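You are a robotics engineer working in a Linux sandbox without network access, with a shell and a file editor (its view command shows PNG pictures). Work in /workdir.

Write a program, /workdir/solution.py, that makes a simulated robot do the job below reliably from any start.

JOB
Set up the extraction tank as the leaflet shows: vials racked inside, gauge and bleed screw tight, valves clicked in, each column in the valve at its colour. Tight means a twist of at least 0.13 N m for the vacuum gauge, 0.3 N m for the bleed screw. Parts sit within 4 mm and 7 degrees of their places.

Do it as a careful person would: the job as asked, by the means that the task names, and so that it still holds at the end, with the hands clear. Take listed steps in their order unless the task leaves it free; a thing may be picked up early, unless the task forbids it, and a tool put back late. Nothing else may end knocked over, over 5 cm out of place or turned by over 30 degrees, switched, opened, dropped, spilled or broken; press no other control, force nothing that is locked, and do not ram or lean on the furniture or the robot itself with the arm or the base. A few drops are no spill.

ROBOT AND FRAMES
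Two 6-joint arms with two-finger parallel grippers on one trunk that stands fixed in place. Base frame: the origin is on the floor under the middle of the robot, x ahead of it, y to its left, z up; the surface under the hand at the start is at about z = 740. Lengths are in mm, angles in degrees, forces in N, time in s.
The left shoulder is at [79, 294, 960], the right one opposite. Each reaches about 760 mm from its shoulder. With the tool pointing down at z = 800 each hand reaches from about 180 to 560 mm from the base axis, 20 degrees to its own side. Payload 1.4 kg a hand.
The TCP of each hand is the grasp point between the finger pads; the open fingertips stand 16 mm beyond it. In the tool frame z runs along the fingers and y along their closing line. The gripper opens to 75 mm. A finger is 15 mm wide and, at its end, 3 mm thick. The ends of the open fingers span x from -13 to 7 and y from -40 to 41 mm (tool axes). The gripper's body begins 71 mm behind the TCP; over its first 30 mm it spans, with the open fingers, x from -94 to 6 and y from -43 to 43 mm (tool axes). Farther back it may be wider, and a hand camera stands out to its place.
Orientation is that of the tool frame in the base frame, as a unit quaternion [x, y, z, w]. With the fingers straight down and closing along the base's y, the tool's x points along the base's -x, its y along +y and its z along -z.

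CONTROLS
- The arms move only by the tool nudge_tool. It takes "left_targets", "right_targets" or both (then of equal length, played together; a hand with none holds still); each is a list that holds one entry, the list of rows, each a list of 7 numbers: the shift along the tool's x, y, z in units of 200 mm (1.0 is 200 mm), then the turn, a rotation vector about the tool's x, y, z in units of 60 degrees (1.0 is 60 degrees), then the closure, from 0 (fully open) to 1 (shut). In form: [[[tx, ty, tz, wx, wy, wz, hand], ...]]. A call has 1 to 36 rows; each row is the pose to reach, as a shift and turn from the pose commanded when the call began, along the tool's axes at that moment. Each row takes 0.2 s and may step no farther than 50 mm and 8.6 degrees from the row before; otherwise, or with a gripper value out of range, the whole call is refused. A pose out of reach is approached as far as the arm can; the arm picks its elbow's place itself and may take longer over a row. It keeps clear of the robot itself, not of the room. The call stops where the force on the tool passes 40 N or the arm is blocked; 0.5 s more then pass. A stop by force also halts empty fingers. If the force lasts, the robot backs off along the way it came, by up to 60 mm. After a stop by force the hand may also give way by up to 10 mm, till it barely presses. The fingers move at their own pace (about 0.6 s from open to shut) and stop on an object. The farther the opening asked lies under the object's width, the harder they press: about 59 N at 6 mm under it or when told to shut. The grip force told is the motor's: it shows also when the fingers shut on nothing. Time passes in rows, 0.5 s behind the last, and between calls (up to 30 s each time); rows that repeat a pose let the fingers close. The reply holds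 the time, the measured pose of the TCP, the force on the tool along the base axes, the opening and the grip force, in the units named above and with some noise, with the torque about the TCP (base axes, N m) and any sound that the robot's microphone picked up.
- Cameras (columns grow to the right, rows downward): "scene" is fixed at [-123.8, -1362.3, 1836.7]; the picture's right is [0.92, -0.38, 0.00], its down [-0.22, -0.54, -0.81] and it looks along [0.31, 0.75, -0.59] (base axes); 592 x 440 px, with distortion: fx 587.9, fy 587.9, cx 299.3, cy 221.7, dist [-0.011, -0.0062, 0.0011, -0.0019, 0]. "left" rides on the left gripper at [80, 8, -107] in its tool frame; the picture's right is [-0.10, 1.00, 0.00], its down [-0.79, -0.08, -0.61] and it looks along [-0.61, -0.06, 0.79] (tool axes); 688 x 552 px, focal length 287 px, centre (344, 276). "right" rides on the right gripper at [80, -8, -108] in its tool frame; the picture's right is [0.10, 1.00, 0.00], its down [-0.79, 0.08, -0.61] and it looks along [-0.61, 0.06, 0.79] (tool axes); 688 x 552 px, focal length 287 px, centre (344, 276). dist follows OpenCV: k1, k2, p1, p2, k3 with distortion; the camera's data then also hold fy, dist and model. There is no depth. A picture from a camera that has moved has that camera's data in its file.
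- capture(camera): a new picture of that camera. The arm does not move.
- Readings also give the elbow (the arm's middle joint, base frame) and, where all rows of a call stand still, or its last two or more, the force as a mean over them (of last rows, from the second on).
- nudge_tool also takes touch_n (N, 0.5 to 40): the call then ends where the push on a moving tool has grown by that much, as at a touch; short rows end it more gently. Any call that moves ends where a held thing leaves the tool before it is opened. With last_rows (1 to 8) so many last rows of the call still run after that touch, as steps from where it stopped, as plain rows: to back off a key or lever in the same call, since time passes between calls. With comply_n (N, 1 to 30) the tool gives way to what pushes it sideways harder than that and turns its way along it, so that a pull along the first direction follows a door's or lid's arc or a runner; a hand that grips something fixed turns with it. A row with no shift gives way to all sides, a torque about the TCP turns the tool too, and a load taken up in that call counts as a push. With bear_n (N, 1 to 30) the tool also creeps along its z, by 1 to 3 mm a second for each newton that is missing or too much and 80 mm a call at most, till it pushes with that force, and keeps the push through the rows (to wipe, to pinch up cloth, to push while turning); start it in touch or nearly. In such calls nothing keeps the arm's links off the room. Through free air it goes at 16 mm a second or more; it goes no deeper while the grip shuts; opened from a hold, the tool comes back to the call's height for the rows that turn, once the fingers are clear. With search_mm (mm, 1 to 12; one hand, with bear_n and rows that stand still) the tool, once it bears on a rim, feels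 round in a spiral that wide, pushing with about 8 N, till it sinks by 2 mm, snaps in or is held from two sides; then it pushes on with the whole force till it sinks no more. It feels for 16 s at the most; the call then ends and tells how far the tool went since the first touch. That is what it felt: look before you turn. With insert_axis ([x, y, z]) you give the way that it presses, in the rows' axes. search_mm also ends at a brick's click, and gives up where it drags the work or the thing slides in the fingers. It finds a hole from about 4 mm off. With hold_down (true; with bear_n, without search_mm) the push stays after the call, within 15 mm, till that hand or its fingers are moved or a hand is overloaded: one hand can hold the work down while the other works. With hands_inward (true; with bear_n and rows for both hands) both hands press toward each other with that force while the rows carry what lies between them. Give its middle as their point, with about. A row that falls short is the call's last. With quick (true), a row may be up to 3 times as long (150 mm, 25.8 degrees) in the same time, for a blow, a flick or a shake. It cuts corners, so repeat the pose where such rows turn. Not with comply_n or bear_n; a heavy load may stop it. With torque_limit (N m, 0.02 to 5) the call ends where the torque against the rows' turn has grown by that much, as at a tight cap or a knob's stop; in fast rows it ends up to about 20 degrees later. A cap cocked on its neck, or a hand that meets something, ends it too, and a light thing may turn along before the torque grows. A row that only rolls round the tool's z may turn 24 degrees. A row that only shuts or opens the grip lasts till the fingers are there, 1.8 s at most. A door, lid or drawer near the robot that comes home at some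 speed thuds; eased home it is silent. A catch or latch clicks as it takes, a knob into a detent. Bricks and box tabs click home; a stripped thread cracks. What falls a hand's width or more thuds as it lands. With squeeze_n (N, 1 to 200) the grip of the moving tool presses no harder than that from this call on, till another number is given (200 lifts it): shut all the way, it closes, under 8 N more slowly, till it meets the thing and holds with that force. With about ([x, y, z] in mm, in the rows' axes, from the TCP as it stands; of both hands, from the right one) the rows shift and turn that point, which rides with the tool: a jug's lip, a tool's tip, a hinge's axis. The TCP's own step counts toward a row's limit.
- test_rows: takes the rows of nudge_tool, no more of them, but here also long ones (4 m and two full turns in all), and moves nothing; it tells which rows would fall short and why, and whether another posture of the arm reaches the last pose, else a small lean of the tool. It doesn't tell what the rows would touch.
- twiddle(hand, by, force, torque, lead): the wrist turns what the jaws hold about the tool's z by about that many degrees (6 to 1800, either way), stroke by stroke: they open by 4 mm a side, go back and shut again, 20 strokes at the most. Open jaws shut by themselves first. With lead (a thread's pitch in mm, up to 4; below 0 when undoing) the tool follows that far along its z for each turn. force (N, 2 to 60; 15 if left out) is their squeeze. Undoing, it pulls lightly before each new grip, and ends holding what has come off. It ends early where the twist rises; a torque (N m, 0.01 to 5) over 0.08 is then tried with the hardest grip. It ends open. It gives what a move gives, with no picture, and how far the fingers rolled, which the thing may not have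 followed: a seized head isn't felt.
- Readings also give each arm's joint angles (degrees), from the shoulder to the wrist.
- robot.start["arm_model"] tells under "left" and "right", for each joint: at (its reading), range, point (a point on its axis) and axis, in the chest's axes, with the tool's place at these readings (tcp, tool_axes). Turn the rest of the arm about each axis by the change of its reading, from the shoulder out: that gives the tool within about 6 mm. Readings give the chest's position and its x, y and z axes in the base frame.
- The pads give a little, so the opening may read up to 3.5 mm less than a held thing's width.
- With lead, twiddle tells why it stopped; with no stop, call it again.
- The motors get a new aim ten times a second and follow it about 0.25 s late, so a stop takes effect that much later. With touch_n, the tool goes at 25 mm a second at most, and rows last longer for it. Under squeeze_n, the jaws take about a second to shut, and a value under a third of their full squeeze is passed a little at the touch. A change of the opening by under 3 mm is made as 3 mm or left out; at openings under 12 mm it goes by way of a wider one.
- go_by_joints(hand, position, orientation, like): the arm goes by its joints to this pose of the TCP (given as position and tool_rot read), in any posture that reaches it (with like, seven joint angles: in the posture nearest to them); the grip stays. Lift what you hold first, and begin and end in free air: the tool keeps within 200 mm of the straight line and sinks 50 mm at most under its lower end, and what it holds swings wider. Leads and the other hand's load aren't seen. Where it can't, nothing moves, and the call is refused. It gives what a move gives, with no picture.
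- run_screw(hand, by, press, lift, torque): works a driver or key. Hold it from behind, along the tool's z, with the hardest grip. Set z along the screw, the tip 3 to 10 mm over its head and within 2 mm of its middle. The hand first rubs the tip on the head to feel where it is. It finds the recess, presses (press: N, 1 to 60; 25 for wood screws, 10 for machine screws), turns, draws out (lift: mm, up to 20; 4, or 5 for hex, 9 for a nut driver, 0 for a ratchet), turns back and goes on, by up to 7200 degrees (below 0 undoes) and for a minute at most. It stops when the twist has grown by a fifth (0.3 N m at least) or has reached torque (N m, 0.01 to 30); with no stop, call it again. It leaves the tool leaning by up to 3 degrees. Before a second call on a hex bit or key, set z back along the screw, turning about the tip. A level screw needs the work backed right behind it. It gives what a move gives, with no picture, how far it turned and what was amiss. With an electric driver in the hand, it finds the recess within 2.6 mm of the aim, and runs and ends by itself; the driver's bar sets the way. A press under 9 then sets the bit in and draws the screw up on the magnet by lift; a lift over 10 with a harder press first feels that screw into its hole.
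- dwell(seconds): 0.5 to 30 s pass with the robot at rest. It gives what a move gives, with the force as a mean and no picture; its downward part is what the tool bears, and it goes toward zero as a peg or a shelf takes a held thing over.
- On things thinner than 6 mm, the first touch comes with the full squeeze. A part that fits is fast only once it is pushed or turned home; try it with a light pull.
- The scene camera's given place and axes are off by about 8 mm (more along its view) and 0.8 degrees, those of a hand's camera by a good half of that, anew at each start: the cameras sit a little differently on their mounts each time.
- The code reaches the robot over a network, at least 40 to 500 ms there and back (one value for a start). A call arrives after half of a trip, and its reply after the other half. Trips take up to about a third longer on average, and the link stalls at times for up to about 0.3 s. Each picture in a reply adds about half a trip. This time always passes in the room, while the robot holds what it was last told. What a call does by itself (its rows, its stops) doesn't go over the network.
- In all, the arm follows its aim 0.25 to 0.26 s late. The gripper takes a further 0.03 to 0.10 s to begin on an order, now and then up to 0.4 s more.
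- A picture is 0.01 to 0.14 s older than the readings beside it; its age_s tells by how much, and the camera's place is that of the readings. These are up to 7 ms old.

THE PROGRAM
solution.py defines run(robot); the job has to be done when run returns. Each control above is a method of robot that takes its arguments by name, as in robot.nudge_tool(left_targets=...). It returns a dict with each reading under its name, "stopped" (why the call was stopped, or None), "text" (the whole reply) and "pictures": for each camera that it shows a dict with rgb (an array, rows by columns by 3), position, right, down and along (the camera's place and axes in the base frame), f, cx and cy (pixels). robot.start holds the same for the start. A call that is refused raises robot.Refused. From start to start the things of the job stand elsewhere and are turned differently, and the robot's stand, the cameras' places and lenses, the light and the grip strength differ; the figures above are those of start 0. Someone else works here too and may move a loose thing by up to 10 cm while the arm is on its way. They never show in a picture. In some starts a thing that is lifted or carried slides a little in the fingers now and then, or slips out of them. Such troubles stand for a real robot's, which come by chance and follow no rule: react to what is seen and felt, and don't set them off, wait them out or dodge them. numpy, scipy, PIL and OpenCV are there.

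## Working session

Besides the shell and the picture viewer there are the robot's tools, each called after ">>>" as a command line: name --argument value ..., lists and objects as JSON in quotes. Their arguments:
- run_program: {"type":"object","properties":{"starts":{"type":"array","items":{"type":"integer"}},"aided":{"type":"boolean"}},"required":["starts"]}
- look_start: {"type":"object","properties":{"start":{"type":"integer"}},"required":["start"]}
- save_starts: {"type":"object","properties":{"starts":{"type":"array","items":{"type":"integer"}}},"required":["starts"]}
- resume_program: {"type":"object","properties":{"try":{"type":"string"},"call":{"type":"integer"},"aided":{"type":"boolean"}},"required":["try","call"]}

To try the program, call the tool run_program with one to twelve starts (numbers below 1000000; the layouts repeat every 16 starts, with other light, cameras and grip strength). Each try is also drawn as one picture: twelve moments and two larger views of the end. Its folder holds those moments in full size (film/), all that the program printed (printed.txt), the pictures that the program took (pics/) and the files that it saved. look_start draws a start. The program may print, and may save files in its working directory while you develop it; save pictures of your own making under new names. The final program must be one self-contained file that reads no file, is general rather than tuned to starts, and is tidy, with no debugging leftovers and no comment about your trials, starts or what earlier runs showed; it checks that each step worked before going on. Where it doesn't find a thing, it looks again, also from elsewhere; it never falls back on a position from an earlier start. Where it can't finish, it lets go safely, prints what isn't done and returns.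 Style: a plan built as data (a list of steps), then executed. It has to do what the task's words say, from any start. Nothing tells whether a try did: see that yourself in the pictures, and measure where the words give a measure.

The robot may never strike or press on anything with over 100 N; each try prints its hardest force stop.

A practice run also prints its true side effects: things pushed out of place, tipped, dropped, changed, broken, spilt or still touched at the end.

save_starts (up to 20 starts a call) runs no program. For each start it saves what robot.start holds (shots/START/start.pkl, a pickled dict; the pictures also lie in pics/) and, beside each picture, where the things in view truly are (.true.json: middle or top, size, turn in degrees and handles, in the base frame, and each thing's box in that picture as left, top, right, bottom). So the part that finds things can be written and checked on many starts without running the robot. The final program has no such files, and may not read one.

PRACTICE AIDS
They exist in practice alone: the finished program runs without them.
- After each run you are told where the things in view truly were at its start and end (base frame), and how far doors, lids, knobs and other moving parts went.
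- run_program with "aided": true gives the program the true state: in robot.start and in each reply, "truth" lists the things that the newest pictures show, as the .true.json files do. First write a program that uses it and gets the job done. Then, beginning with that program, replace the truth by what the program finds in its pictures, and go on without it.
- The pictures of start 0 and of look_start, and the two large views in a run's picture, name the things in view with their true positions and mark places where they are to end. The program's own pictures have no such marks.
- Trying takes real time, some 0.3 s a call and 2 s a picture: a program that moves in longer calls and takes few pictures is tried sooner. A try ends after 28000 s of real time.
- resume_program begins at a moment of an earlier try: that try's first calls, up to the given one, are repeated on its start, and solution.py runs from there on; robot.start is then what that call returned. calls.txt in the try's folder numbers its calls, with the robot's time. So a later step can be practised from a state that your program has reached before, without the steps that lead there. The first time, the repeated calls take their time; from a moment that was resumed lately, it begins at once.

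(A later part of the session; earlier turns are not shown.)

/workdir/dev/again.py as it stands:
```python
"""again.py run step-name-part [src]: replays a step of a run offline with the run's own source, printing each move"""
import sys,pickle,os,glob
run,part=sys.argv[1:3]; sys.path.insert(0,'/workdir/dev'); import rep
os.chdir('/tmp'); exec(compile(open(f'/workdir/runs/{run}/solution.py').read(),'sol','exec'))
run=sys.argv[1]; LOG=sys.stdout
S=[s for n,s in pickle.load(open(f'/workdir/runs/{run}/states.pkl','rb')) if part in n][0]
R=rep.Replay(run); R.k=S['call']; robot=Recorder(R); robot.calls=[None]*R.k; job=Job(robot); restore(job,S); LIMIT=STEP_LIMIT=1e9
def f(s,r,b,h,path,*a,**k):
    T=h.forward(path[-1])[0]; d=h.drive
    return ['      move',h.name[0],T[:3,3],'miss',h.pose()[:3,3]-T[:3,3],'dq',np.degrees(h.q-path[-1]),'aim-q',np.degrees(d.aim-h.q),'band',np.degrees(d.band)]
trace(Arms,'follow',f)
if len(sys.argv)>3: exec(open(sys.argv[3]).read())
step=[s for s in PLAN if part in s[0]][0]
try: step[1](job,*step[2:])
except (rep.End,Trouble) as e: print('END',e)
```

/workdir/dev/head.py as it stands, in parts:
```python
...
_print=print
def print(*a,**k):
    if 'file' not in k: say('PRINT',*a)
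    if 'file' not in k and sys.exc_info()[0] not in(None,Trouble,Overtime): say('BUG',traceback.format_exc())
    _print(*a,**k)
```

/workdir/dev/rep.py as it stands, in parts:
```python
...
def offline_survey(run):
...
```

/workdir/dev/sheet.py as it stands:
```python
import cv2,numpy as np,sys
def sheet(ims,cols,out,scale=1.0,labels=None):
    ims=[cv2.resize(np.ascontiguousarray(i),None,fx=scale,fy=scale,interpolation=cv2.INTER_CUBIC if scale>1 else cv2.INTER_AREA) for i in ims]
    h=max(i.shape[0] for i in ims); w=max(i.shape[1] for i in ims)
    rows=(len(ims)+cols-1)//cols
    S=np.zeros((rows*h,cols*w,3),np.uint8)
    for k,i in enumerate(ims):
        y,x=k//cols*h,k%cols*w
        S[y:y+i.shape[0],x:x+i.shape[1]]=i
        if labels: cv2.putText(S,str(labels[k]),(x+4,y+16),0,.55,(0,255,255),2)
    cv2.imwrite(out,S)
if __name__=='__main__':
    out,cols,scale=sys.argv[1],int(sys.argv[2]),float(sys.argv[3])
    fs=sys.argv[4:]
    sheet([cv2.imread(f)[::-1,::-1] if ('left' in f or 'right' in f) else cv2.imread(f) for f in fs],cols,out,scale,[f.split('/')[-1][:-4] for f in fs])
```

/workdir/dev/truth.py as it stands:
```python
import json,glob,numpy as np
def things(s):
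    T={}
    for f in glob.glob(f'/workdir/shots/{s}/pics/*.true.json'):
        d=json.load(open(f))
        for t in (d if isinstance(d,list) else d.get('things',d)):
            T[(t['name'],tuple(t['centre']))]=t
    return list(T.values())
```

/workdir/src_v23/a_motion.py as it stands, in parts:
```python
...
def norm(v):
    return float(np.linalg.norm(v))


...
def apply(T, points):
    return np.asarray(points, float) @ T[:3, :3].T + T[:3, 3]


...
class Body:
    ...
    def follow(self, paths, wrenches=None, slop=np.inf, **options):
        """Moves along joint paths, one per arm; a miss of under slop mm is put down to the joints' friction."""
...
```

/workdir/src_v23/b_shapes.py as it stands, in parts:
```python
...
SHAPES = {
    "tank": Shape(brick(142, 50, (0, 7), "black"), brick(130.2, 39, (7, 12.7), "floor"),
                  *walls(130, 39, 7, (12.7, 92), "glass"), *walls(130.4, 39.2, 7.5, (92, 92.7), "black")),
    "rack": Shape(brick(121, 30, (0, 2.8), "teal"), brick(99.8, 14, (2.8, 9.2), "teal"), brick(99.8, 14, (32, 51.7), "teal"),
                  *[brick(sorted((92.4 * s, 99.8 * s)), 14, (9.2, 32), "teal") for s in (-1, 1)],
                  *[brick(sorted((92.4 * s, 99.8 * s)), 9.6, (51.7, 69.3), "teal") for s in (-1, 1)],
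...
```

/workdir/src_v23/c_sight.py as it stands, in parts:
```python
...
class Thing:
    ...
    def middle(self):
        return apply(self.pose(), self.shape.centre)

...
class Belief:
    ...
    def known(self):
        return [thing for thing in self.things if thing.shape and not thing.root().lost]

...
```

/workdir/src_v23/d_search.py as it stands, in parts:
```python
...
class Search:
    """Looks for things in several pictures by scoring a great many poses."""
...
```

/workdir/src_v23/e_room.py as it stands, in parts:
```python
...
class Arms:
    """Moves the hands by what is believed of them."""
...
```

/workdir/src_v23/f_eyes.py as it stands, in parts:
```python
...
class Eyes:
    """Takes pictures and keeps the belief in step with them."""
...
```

View /workdir/v/a.png

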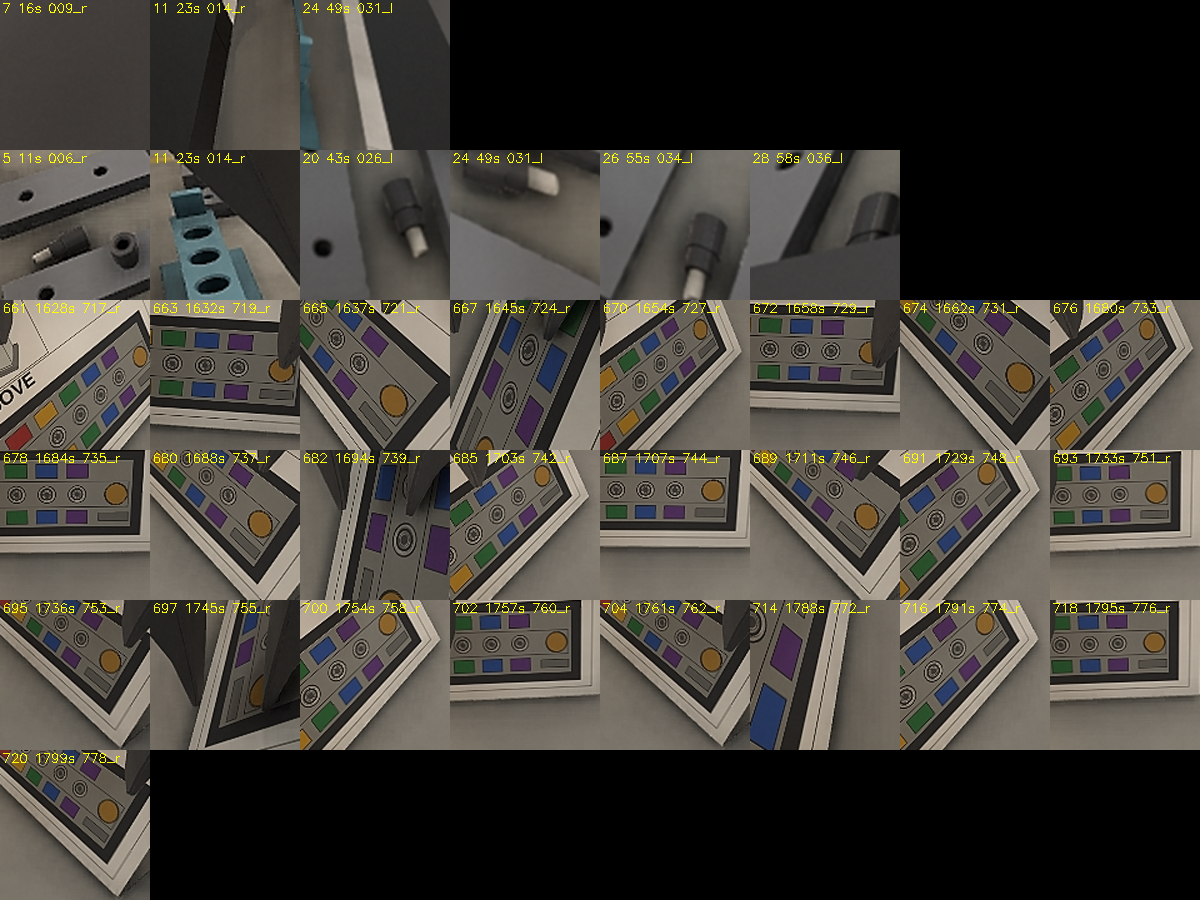

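```bash
cd /workdir; cat dev/lib.py | head -30; cat > dev/t_cand.py <<'EOF'
"""t_cand.py run kind: what the survey's search makes of its candidates"""
from rep import *
run,KIND=sys.argv[1:3]
c0,v0,f0=Search.candidates,Search.verify,Search.find
def cands(s,kind,w,z):
    r=c0(s,kind,w,z)
    if kind==KIND: print(' cands',[('%.2f'%sc,*apply(T,SHAPES[kind].centre)[:2].round().astype(int).tolist()) for sc,T,h in r])
    return r
def verify(s,kind,T,h):
    t,sup=v0(s,kind,T,h)
    if kind==KIND and sup>.4: print('   verify',t.middle().round(),t.local[:3,2].round(1),'%.2f'%sup)
    return t,sup
def find(s,w,z,th):
    print('find',w,th); r=f0(s,w,z,th); print('  ->',[(t.kind,*t.middle()[:2].round().astype(int).tolist()) for t in r if t.kind==KIND]); return r
Search.candidates,Search.verify,Search.find=cands,verify,find
B,eyes,V=offline_survey(run)
for t in B.known():
    if t.kind==KIND or t.kind=='strip': print(t.kind,t.middle().round(),[round(sh[t],2) for sh in eyes.last if t in sh],t in eyes.doubts)
EOF
export OPENBLAS_NUM_THREADS=1; python dev/t_cand.py 025_start109 valve 2>&1 | cut -c1-420 | tail -60
```

```text
"""loads src/*.py into one namespace; offline stubs"""
import glob,pickle,sys,types,numpy as np,cv2,os
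np.set_printoptions(precision=2,suppress=True,linewidth=190)
sys.path.insert(0,'/workdir/dev')
for _f in sorted(glob.glob('/workdir/src/*.py')): exec(compile(open(_f).read(),_f,'exec'))
from sheet import sheet
class FakeRobot:
    def __init__(s,start): s.start=start
def offline(start):
    body=Body(FakeRobot(start)); return body,Belief(body,start['pictures'])
def draw(view,fits,s=2,gain=150,crop=None):
    im=cv2.resize(np.clip(view.image*gain,0,255).astype(np.uint8)[...,::-1],None,fx=s,fy=s,interpolation=cv2.INTER_CUBIC)
    im=np.ascontiguousarray(im)
    for f in fits:
        if not hasattr(f,'errors'): continue
        px=view.project(np.eye(4),apply(f.relative,f.points))[0]
        for p,e,u in zip(px,f.errors,f.sure):
            c=(0,255,0) if abs(e)<.6 and u>.5 else (0,255,255) if abs(e)<1.2 and u>.5 else (0,0,255)
            cv2.circle(im,tuple(np.round(((p+.5)*s-.5)*16).astype(int)),int(8*s**.5),c,-1,cv2.LINE_AA,4)
    if crop is not None:
        x,y,r=crop; x=int(np.clip(x,r,688-r)); y=int(np.clip(y,r,552-r)); im=im[(y-r)*s:(y+r)*s,(x-r)*s:(x+r)*s]
    return np.ascontiguousarray(im[::-1,::-1])
KIND={'vacuum tank':'tank','vial rack':'rack','tank lid':'lid','collection vial':'vial','vacuum gauge':'gauge','bleed screw':'screw'}
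def true_things(s):
    from truth import things
    out=[]; cols=None
    for t in things(s%16):
        if t['name'] in KIND: out.append((KIND[t['name']],frame([*t['centre'][:2],t['foot_top_z'][0]],spin(t['yaw']))))
    return out
def readings_of(p): return {n:(q-BACKLASH*p['way']*(n==p['hand']),p['opening'] if n==p['hand'] else 75.) for n,q in p['qs'].items()}
find {'rack': 1, 'tank': 1, 'strip': 2, 'tray': 1} False
  -> []
find {'vial': 5, 'gauge': 1, 'screw': 1, 'valve': 5, 'red': 1, 'yellow': 1, 'green': 1, 'blue': 1, 'purple': 1} False
 cands [('0.49', 316, 19), ('0.47', 364, 24), ('0.42', 267, 17), ('0.39', 506, 46), ('0.36', 142, 2), ('0.35', 229, 51), ('0.35', 142, 19), ('0.32', 147, 10), ('0.31', 320, -268), ('0.31', 330, -283), ('0.30', 273, -489), ('0.28', 149, -13), ('0.41', 363, 21), ('0.39', 315, 21), ('0.31', 267, 20)]
   verify [314.  21. 761.] [-0.  0.  1.] 0.88
   verify [363.  21. 761.] [-0.  0.  1.] 0.89
   verify [266.  20. 761.] [0. 0. 1.] 0.86
   verify [509.  47. 746.] [-0.1  1.   0. ] 0.91
   verify [507.  58. 747.] [-0.1 -1.   0.1] 0.56
   verify [230.  52. 748.] [ 1.   0.1 -0.1] 0.62
   verify [ 321. -284.  746.] [ 1. -0.  0.] 0.51
   verify [363.  21. 761.] [-0.  0.  1.] 0.89
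   verify [314.  21. 761.] [-0.  0.  1.] 0.88
   verify [266.  21. 761.] [0. 0. 1.] 0.86
  -> [('valve', 363, 21), ('valve', 314, 21), ('valve', 266, 20), ('valve', 509, 47), ('valve', 230, 52)]
find {'gauge': 1, 'yellow': 1} True
  -> []
strip [315.  20. 747.] [0.91, 0.92, 0.9, 0.99, 0.72, 0.82, 0.92, 0.84, 0.42, 0.87] False
strip [314.  93. 747.] [0.94, 1.0, 0.31, 0.54, 0.49, 0.56, 0.86, 0.94] False
valve [363.  21. 760.] [1.0, 0.89, 0.87, 0.98, 0.9, 0.87, 0.98, 0.95] False
valve [315.  20. 761.] [0.95, 0.8, 0.91, 0.97, 0.84, 0.94, 0.89, 0.88] False
valve [267.  20. 761.] [0.85, 1.0, 0.79, 1.0, 0.75, 0.9, 0.92, 0.9] False
valve [510.  48. 745.] [0.97, 0.85, 0.98] False
valve [230.  51. 746.] [0.86, 0.73, 0.61, 0.84, 0.42] False
```

```bash
cd /workdir; grep -n "def within_reach" -A6 src/*.py; grep -n "TRUNK =" -B2 -A6 src/*.py; cat > /tmp/hook.py <<'EOF'
c0,v0,f0=Search.candidates,Search.verify,Search.find
KIND='valve'
def cands(s,kind,w,z):
    r=c0(s,kind,w,z)
    if kind==KIND: _print(' cands',[('%.2f'%sc,*apply(T,SHAPES[kind].centre)[:2].round().astype(int).tolist()) for sc,T,h in r])
    return r
def verify(s,kind,T,h):
    t,sup=v0(s,kind,T,h)
    if kind==KIND and sup>.4: _print('   verify',t.middle().round(),t.local[:3,2].round(1),'%.2f'%sup)
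    return t,sup
def find(s,w,z,th):
    _print('find',w,th); r=f0(s,w,z,th); _print('  ->',[(t.kind,*t.middle()[:2].round().astype(int).tolist()) for t in r if t.kind==KIND]); return r
Search.candidates,Search.verify,Search.find=cands,verify,find
r0=Eyes.replay
def replay(s,v):
    r=r0(s,v)
    for t in s.belief.known():
        if t.kind==KIND: _print(t.middle().round(),[round(sh[t],2) for sh in r if t in sh])
    return r
Eyes.replay=replay
Arms.follow=Arms.follow.__closure__[[c.cell_contents.__name__ if callable(c.cell_contents) else '' for c in Arms.follow.__closure__].index('follow')].cell_contents
EOF
export OPENBLAS_NUM_THREADS=1; python dev/again.py 025_start109 finding /tmp/hook.py 2>&1 | cut -c1-520 | tail -50
```

```text
src/c_sight.py:354:def within_reach(places):
src/c_sight.py-355-    return (places[:, 0] > 130) & (places[:, 0] < 780) & (np.abs(places[:, 1]) < 720)
src/c_sight.py-356-
src/c_sight.py-357-
src/c_sight.py-358-def cast(scene, eye, rays):
src/c_sight.py-359-    """Distance, colour and place in the scene (a list of shapes with frames) of what each ray hits."""
src/c_sight.py-360-    reach, colour, owner = np.full(len(rays), np.inf), np.ones((len(rays), 3)), np.full(len(rays), -1)
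src/b_shapes.py-164-}
src/b_shapes.py-165-
src/b_shapes.py:166:TRUNK = Shape(brick((-65, 158), 428, (780, 855), "black"), brick((-70, 10), 40, (855, 1500), "black"),
src/b_shapes.py-167-              *[brick((0, 120), (y - 55, y + 55), (855, 1030), "black") for y in (-300, 300)])
src/b_shapes.py-168-
src/b_shapes.py-169-# Cuts through a finger along the tool's z: z, front x, back x, thickness.
src/b_shapes.py-170-FINGER = np.array([[16, 4, -3, 2], [13, 6.5, -6.3, 2.5], [6, 6.5, -12.5, 3.7], [-2, 6.5, -19.1, 5.2],
src/b_shapes.py-171-                   [-12, 6.5, -25.3, 6.8], [-27, 6.5, -34.8, 12.9], [-42, 6.5, -45, 19.3], [-71, 6.5, -94, 24]])
src/b_shapes.py-172-
Traceback (most recent call last):
  File "/workdir/dev/again.py", line 7, in <module>
    R=rep.Replay(run); R.k=S['call']; robot=Recorder(R); robot.calls=[None]*R.k; job=Job(robot); restore(job,S); LIMIT=STEP_LIMIT=1e9
                                                                                                 ~~~~~~~^^^^^^^
  File "sol", line 3020, in restore
TypeError: 'NoneType' object is not subscriptable
```

```bash
cd /workdir; sed -n 200,522p src/c_sight.py
```

```text
        return self.things[-1]

    def known(self):
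        return [thing for thing in self.things if thing.shape and not thing.root().lost]

    def lose(self, thing):
        thing.local, thing.parent, thing.lost = thing.pose(), None, True

    def forget(self, thing):
        thing.local, thing.parent, thing.lost = None, None, True
        self.reset(thing, 0.0)

    def other(self, hand):
        return self.hands["right" if hand.name == "left" else "left"]

    def reset(self, block, cov):
        self.cov[block.slot, :] = self.cov[:, block.slot] = 0
        self.cov[block.slot, block.slot] = cov

    def forget_arms(self):
        for hand in self.hands.values():
            self.reset(hand, np.diag(np.r_[np.radians([0.8, 0.8, 0.8, 2.8, 1.6, 2.2]), PLAY, 0.6 * SAG,
                                           13, 4, 4, np.radians([0.4, 0.8])] ** 2))
            self.reset(hand.camera, spread([6, 5, 7], 0.6))

    def put(self, thing, T, cov, parent=None, pivot=None):
        """Sets a pose anew; cov is about the pivot and along the parent's axes."""
        thing.local, thing.parent, thing.lost = T if parent is None else inverse(parent.pose()) @ T, parent, False
        thing.misses = 0
        self.reset(thing, 0.0)
        self.loosen(thing, cov, thing.middle() if pivot is None else pivot)

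    def loosen(self, thing, cov, pivot):
        R = np.eye(3) if thing.parent is None else thing.parent.pose()[:3, :3]
        M = carried((thing.pose()[:3, 3] - pivot) @ R)
        self.cov[thing.slot, thing.slot] += M @ cov @ M.T

    def advance(self, readings):
        """Takes new joint readings and openings; the play fades with the way gone."""
        for name, (q, opening) in readings.items():
            hand = self.hands[name]
            kept = np.exp(-np.abs(q - hand.q).max() / 0.5)
            play = slice(hand.slot.start + 6, hand.slot.start + 12)
            self.cov[play, :] *= kept
            self.cov[:, play] *= kept
            self.cov[play, play] += np.diag(PLAY ** 2 * (1 - kept ** 2))
            hand.errors = hand.errors * np.r_[np.ones(6), np.full(6, kept), np.ones(7)]
            hand.q, hand.opening = q, opening

    def link(self, thing, seer):
        """How a thing's middle moves against another frame with each uncertain number."""
        return carried(apply(thing.pose(), thing.shape.centre)) @ (thing.twists() - seer.twists())

    def doubt(self, thing, seer):
        H = self.link(thing, seer)
        return H @ self.cov @ H.T

    def slack(self, hand, point):
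        """How unsure it is where a point by the known things lies, as a hand's camera sees it."""
        anchors = [thing.twists() for thing in self.known() if thing.parent is None][:1]
        H = carried(point) @ (hand.camera.twists() - sum(anchors))
        return H @ self.cov @ H.T

    def scene(self, *without):
        things = self.known() + list(self.hands.values())
        return [(thing.shape, thing.pose()) for thing in things if thing not in without] + [(TRUNK, np.eye(4))]

    def rendering(self, view):
        """Coarse pictures of the depth, the colour and the number of the known things in a view."""
        self.advance(view.readings)
        eye = view.hand.camera.pose()
        grid = np.dstack(np.meshgrid(*(np.arange(0, n, COARSE) + (COARSE - 1) / 2 for n in view.size)))
        rays = view.rays(eye, grid.reshape(-1, 2))
        reach, colour, owner = cast(self.scene(), eye[:3, 3], rays)
        depth = (reach * (rays @ eye[:3, 2])).astype(np.float32).reshape(grid.shape[:2])
        near = cv2.erode(depth, np.ones((5, 5)))
        return np.where(near < 135, near, depth), colour.reshape(*depth.shape, 3).astype(np.float32), owner.reshape(depth.shape)

    def misfit(self, fit):
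        """The twist from where a fit saw its thing to where it is believed to be."""
        now, seen = fit.thing.pose(), fit.camera.pose() @ fit.relative
        centre = fit.thing.shape.centre
        return np.r_[apply(now, centre) - apply(seen, centre), turn_of(now[:3, :3] @ seen[:3, :3].T)]

    def surprise(self, fit):
        """Squared Mahalanobis distance between a fit and the belief."""
        weight, pull = fit.information()
        pull = pull - weight @ self.misfit(fit)
        return float(pull @ np.linalg.pinv(weight + weight @ self.doubt(fit.thing, fit.camera) @ weight, 1e-13) @ pull)

    def update(self, fit):
        total = np.zeros(UNKNOWNS)
        for _ in range(4):
            weight, pull = fit.information()
            H = self.link(fit.thing, fit.camera)
            gain = self.cov @ H.T @ np.linalg.inv(np.eye(6) + weight @ H @ self.cov @ H.T)
            step = gain @ (pull - weight @ (self.misfit(fit) - H @ total)) - total
            total += step
            for block in [*self.hands.values(), *self.things]:
                if block.parent is not None or block.shape is not None and step[block.slot].any():
                    block.correct(step[block.slot])
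            if norm((H @ step) * [1, 1, 1, 200, 200, 200]) < 1:
                break
        self.cov -= gain @ weight @ H @ self.cov
        self.cov = (self.cov + self.cov.T) / 2


# ---------------------------------------------------------------- pictures

class View:
    """One picture of a hand camera, in multiples of the bench's colour."""

    def __init__(self, belief, hand, picture, readings):
        self.hand, self.readings = hand, readings
        self.focal, self.middle = picture["f"], np.array([picture["cx"], picture["cy"]]) - 0.5
        rgb = cv2.GaussianBlur(np.asarray(picture["rgb"], np.float32), (0, 0), 0.7)
        self.size = np.array(rgb.shape[1::-1])
        belief.advance(readings)
        pixels = np.dstack(np.meshgrid(*(np.arange(6, n, 12) for n in self.size))).reshape(-1, 2)
        eye, rays = self.eye()[:3, 3], self.rays(self.eye(), pixels)
        reach = (BENCH - eye[2]) / np.minimum(rays[:, 2], -1e-3)
        bare = (reach < 450) & within_reach(eye + reach[:, None] * rays) & np.isinf(cast(belief.scene(), eye, rays)[0])
        if bare.sum() > 200 or hand.grey is None:
            hand.grey = commonest(rgb[pixels[bare, 1], pixels[bare, 0]], hand.grey)
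        self.image, self.ceiling = rgb / hand.grey.astype(np.float32), 255 / hand.grey

    def eye(self):
        """The camera's frame when the picture was taken, by what is now known of the arm."""
        return self.hand.forward(self.readings[self.hand.name][0])[0] @ self.hand.camera.local

    def project(self, camera, points):
        local = (points - camera[:3, 3]) @ camera[:3, :3]
        pixels = self.middle + self.focal * local[..., :2] / np.maximum(local[..., 2:], 1.0)
        return pixels, local

    def rays(self, camera, pixels):
        return unit(np.c_[(pixels - self.middle) / self.focal, np.ones(len(pixels))]) @ camera[:3, :3].T

    def inside(self, pixels, border=4):
        return ((pixels >= border) & (pixels <= self.size - 1 - border)).all(-1)


def sample(image, pixels):
    return cv2.remap(image, pixels.astype(np.float32), None, cv2.INTER_LINEAR, borderMode=cv2.BORDER_REPLICATE)


def commonest(colours, guess=None):
    grey = np.percentile(colours, 60, axis=0) if guess is None else guess
    for width in (0.35, 0.25, 0.15, 0.1):
        near = np.abs(colours / grey - 1).max(1) < width
        grey = np.median(colours[near], axis=0) if near.any() else grey
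    return grey


def within_reach(places):
    return (places[:, 0] > 130) & (places[:, 0] < 780) & (np.abs(places[:, 1]) < 720)


def cast(scene, eye, rays):
    """Distance, colour and place in the scene (a list of shapes with frames) of what each ray hits."""
    reach, colour, owner = np.full(len(rays), np.inf), np.ones((len(rays), 3)), np.full(len(rays), -1)
    for k, (shape, T) in enumerate(scene):
        to = apply(T, shape.centre) - eye
        near = np.flatnonzero(to @ to - np.maximum(rays @ to, 0) ** 2 < shape.radius ** 2)
        if len(near):
            t, tone, normal = shape.cast(apply(inverse(T), eye), rays[near] @ T[:3, :3])
            first = t < reach[near]
            near = near[first]
            reach[near], owner[near] = t[first], k
            colour[near] = tone[first] * (0.67 + 0.33 * normal[first] @ T[2, :3])[:, None]
    return reach, colour, owner


class Fit:
    """Fits the edges of a thing to a picture, starting from a pose with a given doubt."""

    def __init__(self, view, thing, T, doubt, others):
        self.view, self.thing, self.others = view, thing, others
        self.camera = view.hand.camera
        self.eye = self.camera.pose()
        self.T, self.moved = T, np.zeros(6)
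        self.support = self.amount = 0.0
        self.doubt = doubt + spread(0.3, 0.1)
        if self.outline() and (not self.search() or self.outline()):
            self.refine()
        self.relative = inverse(self.eye) @ self.T

    def outline(self):
        """Chooses the edge points that show, each with the step of colour expected across it."""
        view, shape, eye = self.view, self.thing.shape, self.eye[:3, 3]
        scale = norm(apply(self.T, shape.centre) - eye) / view.focal
        points, directions = shape.edges(apply(inverse(self.T), eye), scale * (5 if self.thing.big else 2.2))
        points, directions = apply(self.T, points), directions @ self.T[:3, :3].T
        pixels, local = view.project(self.eye, points)
        along = view.project(self.eye, points + directions)[0] - pixels
        keep = view.inside(pixels) & (local[:, 2] > 30) & (np.linalg.norm(along, axis=1) * scale > 0.25)
        points, pixels, across = points[keep], pixels[keep], unit(along[keep])[:, ::-1] * [1, -1]
        if len(points) < 8:
            return False
        offsets = np.array([0, -1.4, 1.4])[:, None, None]
        scene = [(shape, self.T)] + self.others
        reach, colour, owner = (a.reshape(3, len(points), -1) for a in
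                                cast(scene, eye, view.rays(self.eye, (pixels + offsets * across).reshape(-1, 2))))
        colour[(owner[..., 0] < 0) & (points[:, 2] < BENCH + 16) & (not self.thing.big)] = SHADOW
        depth = np.linalg.norm(points - eye, axis=1)
        wide = cast(self.others, eye, view.rays(self.eye, (pixels + 2.5 * offsets[1:] * across).reshape(-1, 2)))[0]
        self.expect(colour[1], colour[2])
        keep = (reach[0, :, 0] > depth - 0.8) & (wide.reshape(2, -1).min(0) > depth - 6) & (self.size > 1.5)
        keep &= (owner[1:, :, 0] == 0).any(0) & ((points[:, 2] > self.thing.sunk_to) | self.thing.big)
        self.points, self.across = apply(inverse(self.T), points[keep]), across[keep]
        self.expect(colour[1, keep], colour[2, keep])
        return keep.sum() >= 8

    def expect(self, before, after):
        """Sets the steps of colour in a measure that makes little of light and shade on either side."""
        before, after = np.minimum(before, self.view.ceiling), np.minimum(after, self.view.ceiling)
        sides = np.stack([before, after], 2)
        self.whiten = np.linalg.inv(np.linalg.cholesky(0.065 ** 2 * np.eye(3) + 0.1 ** 2 * sides @ sides.transpose(0, 2, 1)))
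        step = np.einsum("nij,nj->ni", self.whiten, after - before)
        self.contrast, self.size = unit(step), np.linalg.norm(step, axis=1)
        self.worth, self.brighter = np.minimum(self.size / 4, 1), np.sign((after - before).sum(1))

    def profiles(self, offsets):
        """How sharply the colour steps as expected, at offsets across each edge; and the edges' leverage."""
        points = apply(self.T, self.points)
        pixels, local = self.view.project(self.eye, points)
        lever = np.c_[self.across, -(self.across * local[:, :2]).sum(1) / local[:, 2]] * self.view.focal / local[:, 2:]
        lever = lever @ self.eye[:3, :3].T
        lever = np.c_[lever, np.cross(points - apply(self.T, self.thing.shape.centre), lever)]
        if offsets is None:
            return lever
        places = pixels[:, None] + offsets[:, None] * self.across[:, None]
        half = 0.8 * self.across[:, None]
        steps = (sample(self.view.image, places + half) - sample(self.view.image, places - half)) @ self.whiten.transpose(0, 2, 1)
        along = np.einsum("ntc,nc->nt", steps, self.contrast)
        stray = np.sqrt(np.maximum((steps ** 2).sum(2) - along ** 2, 0))
        return np.maximum(along - 0.4 * stray, 0) * self.view.inside(places, 1), lever

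    def shift(self, twist):
        self.T = twisted(self.T, twist, apply(self.T, self.thing.shape.centre))
        self.moved += twist

    def search(self):
        """Tries many poses within the doubt; says whether the best lies well off the first."""
        root = np.linalg.cholesky(self.doubt + 1e-12 * np.eye(6))
        width = np.percentile(np.linalg.norm(self.profiles(None) @ root, axis=1), 90)
        if width < 0.7:
            return False
        span = min(3 * width + 2, 60)
        step = 0.5 if span < 12 else 1.0
        offsets = np.arange(-span, span, step)
        strength, lever = self.profiles(offsets)
        strength = (strength / (strength + 0.12 * self.size[:, None])).astype(np.float32)
        strength *= self.worth[:, None] * 60 / self.worth.sum()
        some = slice(None, None, len(lever) // 300 + 1)
        strength, lever = strength[some] * some.step, lever[some] @ root
        random = np.random.default_rng(0)
        best, scatter = np.zeros((1, 6)), 1.2
        while True:
            blur = max(0.25 * scatter * width, 0.5)
            smooth = cv2.GaussianBlur(strength, (2 * int(3 * blur / step) + 1, 1), blur / step) * max(1.0, blur / 1.2)
            tries = np.vstack([best, best[random.integers(len(best), size=700)] + scatter * random.normal(size=(700, 6))])
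            at = np.clip((tries @ lever.T + span) / step + 0.5, 0, len(offsets) - 1).astype(int)
            score = smooth[np.arange(len(lever)), at].sum(1) - 0.25 * (tries ** 2).sum(1)
            best = tries[np.argsort(-score)[:12]]
            if scatter * width < 0.8:
                break
            scatter *= 0.6
        self.shift(root @ best[0])
        return np.abs(lever @ best[0]).max() > 2

    def refine(self):
        offsets = np.arange(-3, 3.01, 0.5)
        prior = np.linalg.inv(self.doubt)
        for window in (1.6, 1.2, 1.0, 0.8):
            strength, lever = self.profiles(offsets)
            rows = np.arange(len(strength))
            peak = np.clip((strength * np.exp(-0.5 * (offsets / (1.5 * window)) ** 2)).argmax(1), 2, len(offsets) - 3)
            for _ in range(2):
                peak = np.clip(peak + np.sign(strength[rows, peak + 1] - strength[rows, peak - 1]).astype(int)
                               * (np.maximum(strength[rows, peak + 1], strength[rows, peak - 1]) > strength[rows, peak]),
                               1, len(offsets) - 2)
            before, top, after = (strength[rows, peak + k] for k in (-1, 0, 1))
            error = offsets[peak] + 0.25 * (after - before) / np.maximum(2 * top - before - after, 1e-6)
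            sure = np.clip((top - 0.12) / (0.14 * self.size), 0, 1) * (top >= np.maximum(before, after))
            error = np.clip(error, -3, 3)
            weights = sure * self.worth / (1 + (error / window) ** 2) ** 2 / 0.6 ** 2
            # Blur lets bright parts swell into dark ones; that shared shift is left out of the fit.
            swell = self.brighter * weights / np.sqrt(weights.sum() + 1 / 0.25 ** 2)
            self.weight = lever.T @ (weights[:, None] * lever) - np.outer(swell @ lever, swell @ lever)
            self.pull = lever.T @ (weights * error) - (swell @ lever) * (swell @ error)
            step = np.linalg.solve(self.weight + prior, self.pull - prior @ self.moved)
            self.shift(step)
            self.pull -= self.weight @ step
        self.errors, self.sure = error - lever @ step, sure
        worth = self.worth ** 2
        self.amount = worth.sum()
        self.support = float((worth * sure * (np.abs(self.errors) < 1.2)).sum() / worth.sum())

    def information(self):
        """The fit as a quadratic in the thing's twist, no sharper than the shapes are true."""
        R = np.kron(np.eye(2), self.camera.pose()[:3, :3] @ self.eye[:3, :3].T)
        soften = np.linalg.inv(np.eye(6) + self.weight @ spread(0.2, 10 / self.thing.shape.radius))
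        return R @ soften @ self.weight @ R.T, R @ soften @ self.pull


class FingerFit(Fit):
    """Fits the outline of a hand's own open fingers, which tells how its camera is mounted."""

    def outline(self):
        hand, points, across = self.thing, [], []
        for sign in (-1, 1):
            outer = np.c_[FINGER[:, 1], sign * (hand.opening / 2 + FINGER[:, 3]), FINGER[:, 0]]
            inner = np.c_[FINGER[:, 2], np.full(len(FINGER), sign * hand.opening / 2), FINGER[:, 0]]
            for line, outward in ((outer[1:-1], sign), (inner[1:-2], -sign)):
                for a, b in zip(line, line[1:]):
                    points.append(spaced(a, b, 1.5))
                    ends = self.view.project(self.eye, apply(self.T, [a, b, a + [0, outward, 0]]))[0]
                    normal = unit(ends[1] - ends[0])[::-1] * [1, -1]
                    across.append(np.tile(normal * np.sign(normal @ (ends[2] - ends[0])), (len(points[-1]), 1)))
        self.points, self.across = np.vstack(points), np.vstack(across)
        self.expect(np.full((len(self.points), 3), 0.4), np.ones((len(self.points), 3)))
        return True
```

```bash
cd /workdir; sed -i "s/job=Job(robot); restore(job,S); LIMIT/job=Job(robot); S['call'] and restore(job,S); LIMIT/" dev/again.py; export OPENBLAS_NUM_THREADS=1; python dev/again.py 025_start109 finding /tmp/hook.py 2>&1 | cut -c1-620 | tail -50
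```

```text
find {'rack': 1, 'tank': 1, 'strip': 2, 'tray': 1} False
  -> []
find {'vial': 5, 'gauge': 1, 'screw': 1, 'valve': 5, 'red': 1, 'yellow': 1, 'green': 1, 'blue': 1, 'purple': 1} False
 cands [('0.48', 316, 19), ('0.47', 365, 19), ('0.42', 269, 21), ('0.39', 506, 46), ('0.39', 324, -285), ('0.35', 142, 17), ('0.34', 286, -475), ('0.32', 146, 11), ('0.32', 142, -6), ('0.30', 271, -486), ('0.30', 142, 36), ('0.28', 149, -13), ('0.41', 363, 21), ('0.38', 315, 21), ('0.33', 267, 20)]
   verify [314.  21. 761.] [-0.  0.  1.] 0.87
   verify [363.  21. 761.] [-0.  0.  1.] 0.90
   verify [266.  21. 761.] [0. 0. 1.] 0.86
   verify [509.  47. 746.] [-0.1  1.   0. ] 0.90
   verify [507.  59. 747.] [-0.1 -1.   0.1] 0.52
   verify [ 314. -287.  751.] [ 1.   0.  -0.3] 0.44
   verify [136.  38. 747.] [0.6 0.8 0. ] 0.55
   verify [363.  21. 761.] [-0.  0.  1.] 0.88
   verify [314.  21. 761.] [-0.  0.  1.] 0.89
   verify [266.  21. 761.] [0. 0. 1.] 0.86
  -> [('valve', 363, 21), ('valve', 314, 21), ('valve', 266, 21), ('valve', 509, 47)]
find {'gauge': 1, 'valve': 1, 'yellow': 1} True
 cands [('0.40', 327, -284), ('0.38', 142, 1), ('0.36', 140, 25), ('0.35', 141, -26), ('0.34', 147, -192), ('0.33', 287, -475), ('0.31', 325, -43), ('0.31', 147, 10), ('0.30', 273, -489), ('0.29', 141, 52), ('0.28', 149, -14), ('0.26', 195, 94), ('0.26', 142, -437), ('0.26', 150, -338), ('0.26', 145, -100), ('0.25', 147, 28), ('0.25', 144, -93), ('0.25', 147, -428), ('0.25', 145, -172), ('0.24', 312, -363), ('0.24', 146, -164), ('0.24', 147, 56), ('0.22', 149, -284), ('0.20', 149, -180)]
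   verify [ 319. -286.  749.] [ 1.   0.  -0.1] 0.50
   verify [ 327. -286.  747.] [-1.  -0.1  0. ] 0.46
   verify [ 328. -280.  748.] [-0.5 -0.9  0. ] 0.40
   verify [ 327. -277.  747.] [ 0. -1.  0.] 0.40
   verify [ 328. -282.  748.] [ 0.5 -0.9 -0. ] 0.44
   verify [ 328. -288.  747.] [ 1. -0. -0.] 0.42
   verify [ 146. -194.  751.] [-0.  -1.  -0.3] 0.40
   verify [ 138. -196.  747.] [ 1.   0.3 -0. ] 0.51
  -> [('valve', 138, -196)]
[363.  21. 760.] [0.97, 0.85, 0.87, 0.98, 0.92, 0.89, 0.95, 0.92]
[315.  21. 761.] [1.0, 0.83, 0.88, 0.92, 0.87, 0.92, 0.9, 0.91]
[267.  20. 761.] [0.88, 1.0, 0.79, 0.98, 0.73, 0.9, 0.88, 0.92]
[510.  48. 745.] [0.99, 0.85, 0.98]
[ 138. -202.  747.] [0.77]
  28    58   bench at 121, parts from 121
```

```bash
cd /workdir; for r in runs/02[1345]_start*; do [ -f $r/states.pkl ] && [ -d $r/pics ] && awk -v r=$(basename $r) '/STEP/{$1="";$2="";$3="";s=$0} /  found |PHANTOM|  stays/{k=$3" "$4; c[s"|"k]++} END{for(x in c) print r"|"x"|"c[x]}' $r/log.txt; done | sed 's/|  */|/' | sort > /tmp/events.txt; grep -c . /tmp/events.txt; grep -v stays /tmp/events.txt | cut -d'|' -f3 | sort | uniq -c; cut -d'|' -f1,2 /tmp/events.txt | sort -u | wc -l;  grep -v stays /tmp/events.txt | cut -d'|' -f1,2 | sort -u | wc -l
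```

```text
161
      2 PHANTOM valve
      1 found blue
      3 found gauge
      2 found green
      3 found rack
      2 found screw
      5 found tank
      7 found valve
      2 found vial
      1 found yellow
147
27
```

```bash
cd /workdir; cat > /tmp/hook2.py <<'EOF'
LAST=[None]
_s2=is_shown
def is_shown(t,sights,*a):
    r=_s2(t,sights,*a); LAST[0]=(t,[round(sh[t],2) for sh in sights if t in sh],a); return r
b0=Eyes.bears_out
def bears_out(s,t,v):
    r=b0(s,t,v); _print('@BEARS',run,t.kind,r,t.middle().round() if t.local is not None else None,LAST[0][1:],flush=True); return r
Eyes.bears_out=bears_out
r0=Eyes.relocate
def relocate(s,t,*a,**k):
    b=t.middle(); r0(s,t,*a,**k)
    if not t.lost and norm(b-t.middle())<4 and t.parent is None: _print('@STAYS',run,t.kind,t.middle().round(),LAST[0][1:],flush=True)
Eyes.relocate=relocate
EOF
export OPENBLAS_NUM_THREADS=1; grep -v stays /tmp/events.txt | cut -d'|' -f1,2 | sort -u > /tmp/ev1.txt; time (cat /tmp/ev1.txt | tr '|' '\n' | xargs -d '\n' -n2 -P2 sh -c 'timeout 200 python dev/again.py "$0" "$1" /tmp/hook2.py 2>&1 | grep "^@\|^END\|Error"' > /tmp/bears.txt); cat /tmp/bears.txt | cut -c1-150
```

```text
AttributeError: 'Drive' object has no attribute 'band'
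AttributeError: 'Drive' object has no attribute 'band'
AttributeError: 'Drive' object has no attribute 'band'
AttributeError: 'Drive' object has no attribute 'band'
AttributeError: 'Drive' object has no attribute 'band'
AttributeError: 'Drive' object has no attribute 'band'
AttributeError: 'Drive' object has no attribute 'band'
AttributeError: 'Drive' object has no attribute 'band'
AttributeError: 'Drive' object has no attribute 'band'
AttributeError: 'Drive' object has no attribute 'band'
AttributeError: 'Drive' object has no attribute 'band'
@BEARS 024_start146 tank True [476. -26. 788.] ([0.88, 0.89, 0.85], ())
END diverged at 121: nudge_tool for capture
@BEARS 024_start149 gauge True [ 441. -632.  758.] ([0.7, 0.84, 0.77], ())
@BEARS 024_start150 blue True [313. -89. 748.] ([0.94, 0.91, 0.86], ())
@BEARS 024_start147 valve True [263. 141. 746.] ([0.95, 0.91, 0.87], ())
@STAYS 024_start147 valve [263. 141. 746.] ([0.95, 0.91, 0.87], ())
END diverged at 633: capture for nudge_tool
@BEARS 024_start153 rack True [289. -57. 774.] ([0.82, 0.71, 0.8], ())
END diverged at 112: nudge_tool for capture
END diverged at 602: nudge_tool for capture
@BEARS 024_start155 screw True [ 465. -408.  753.] ([0.8, 0.93, 0.88], ())
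@BEARS 024_start155 screw True [ 310. -291.  753.] ([0.77, 0.82, 0.77], ())
END diverged at 469: capture for nudge_tool
@BEARS 024_start158 valve True [425.  -3. 745.] ([0.9, 0.82, 0.91], ())
@BEARS 024_start159 green True [565. 159. 747.] ([0.91, 0.92, 0.89], ())
@BEARS 025_start100 tank True [ 464. -213.  788.] ([0.89, 0.92, 0.91], ())
END diverged at 54: nudge_tool for capture
@BEARS 025_start117 gauge True [ 478. -657.  757.] ([0.82, 0.86, 0.89], ())
@BEARS 025_start122 valve True [394. -35. 746.] ([0.9, 0.86, 0.89], ())
END diverged at 173: capture for nudge_tool
@BEARS 025_start109 valve False [ 149. -103.  748.] ([], (0.68,))
END diverged at 667: nudge_tool for capture
@BEARS 025_start148 vial True [ 259. -414.  778.] ([0.92, 0.79, 0.87], ())
END diverged at 260: capture for nudge_tool
@BEARS 025_start96 tank True [ 510. -128.  788.] ([0.92, 0.88, 0.98], ())
real	3m25.356s
user	6m19.192s
sys	0m4.203s
```

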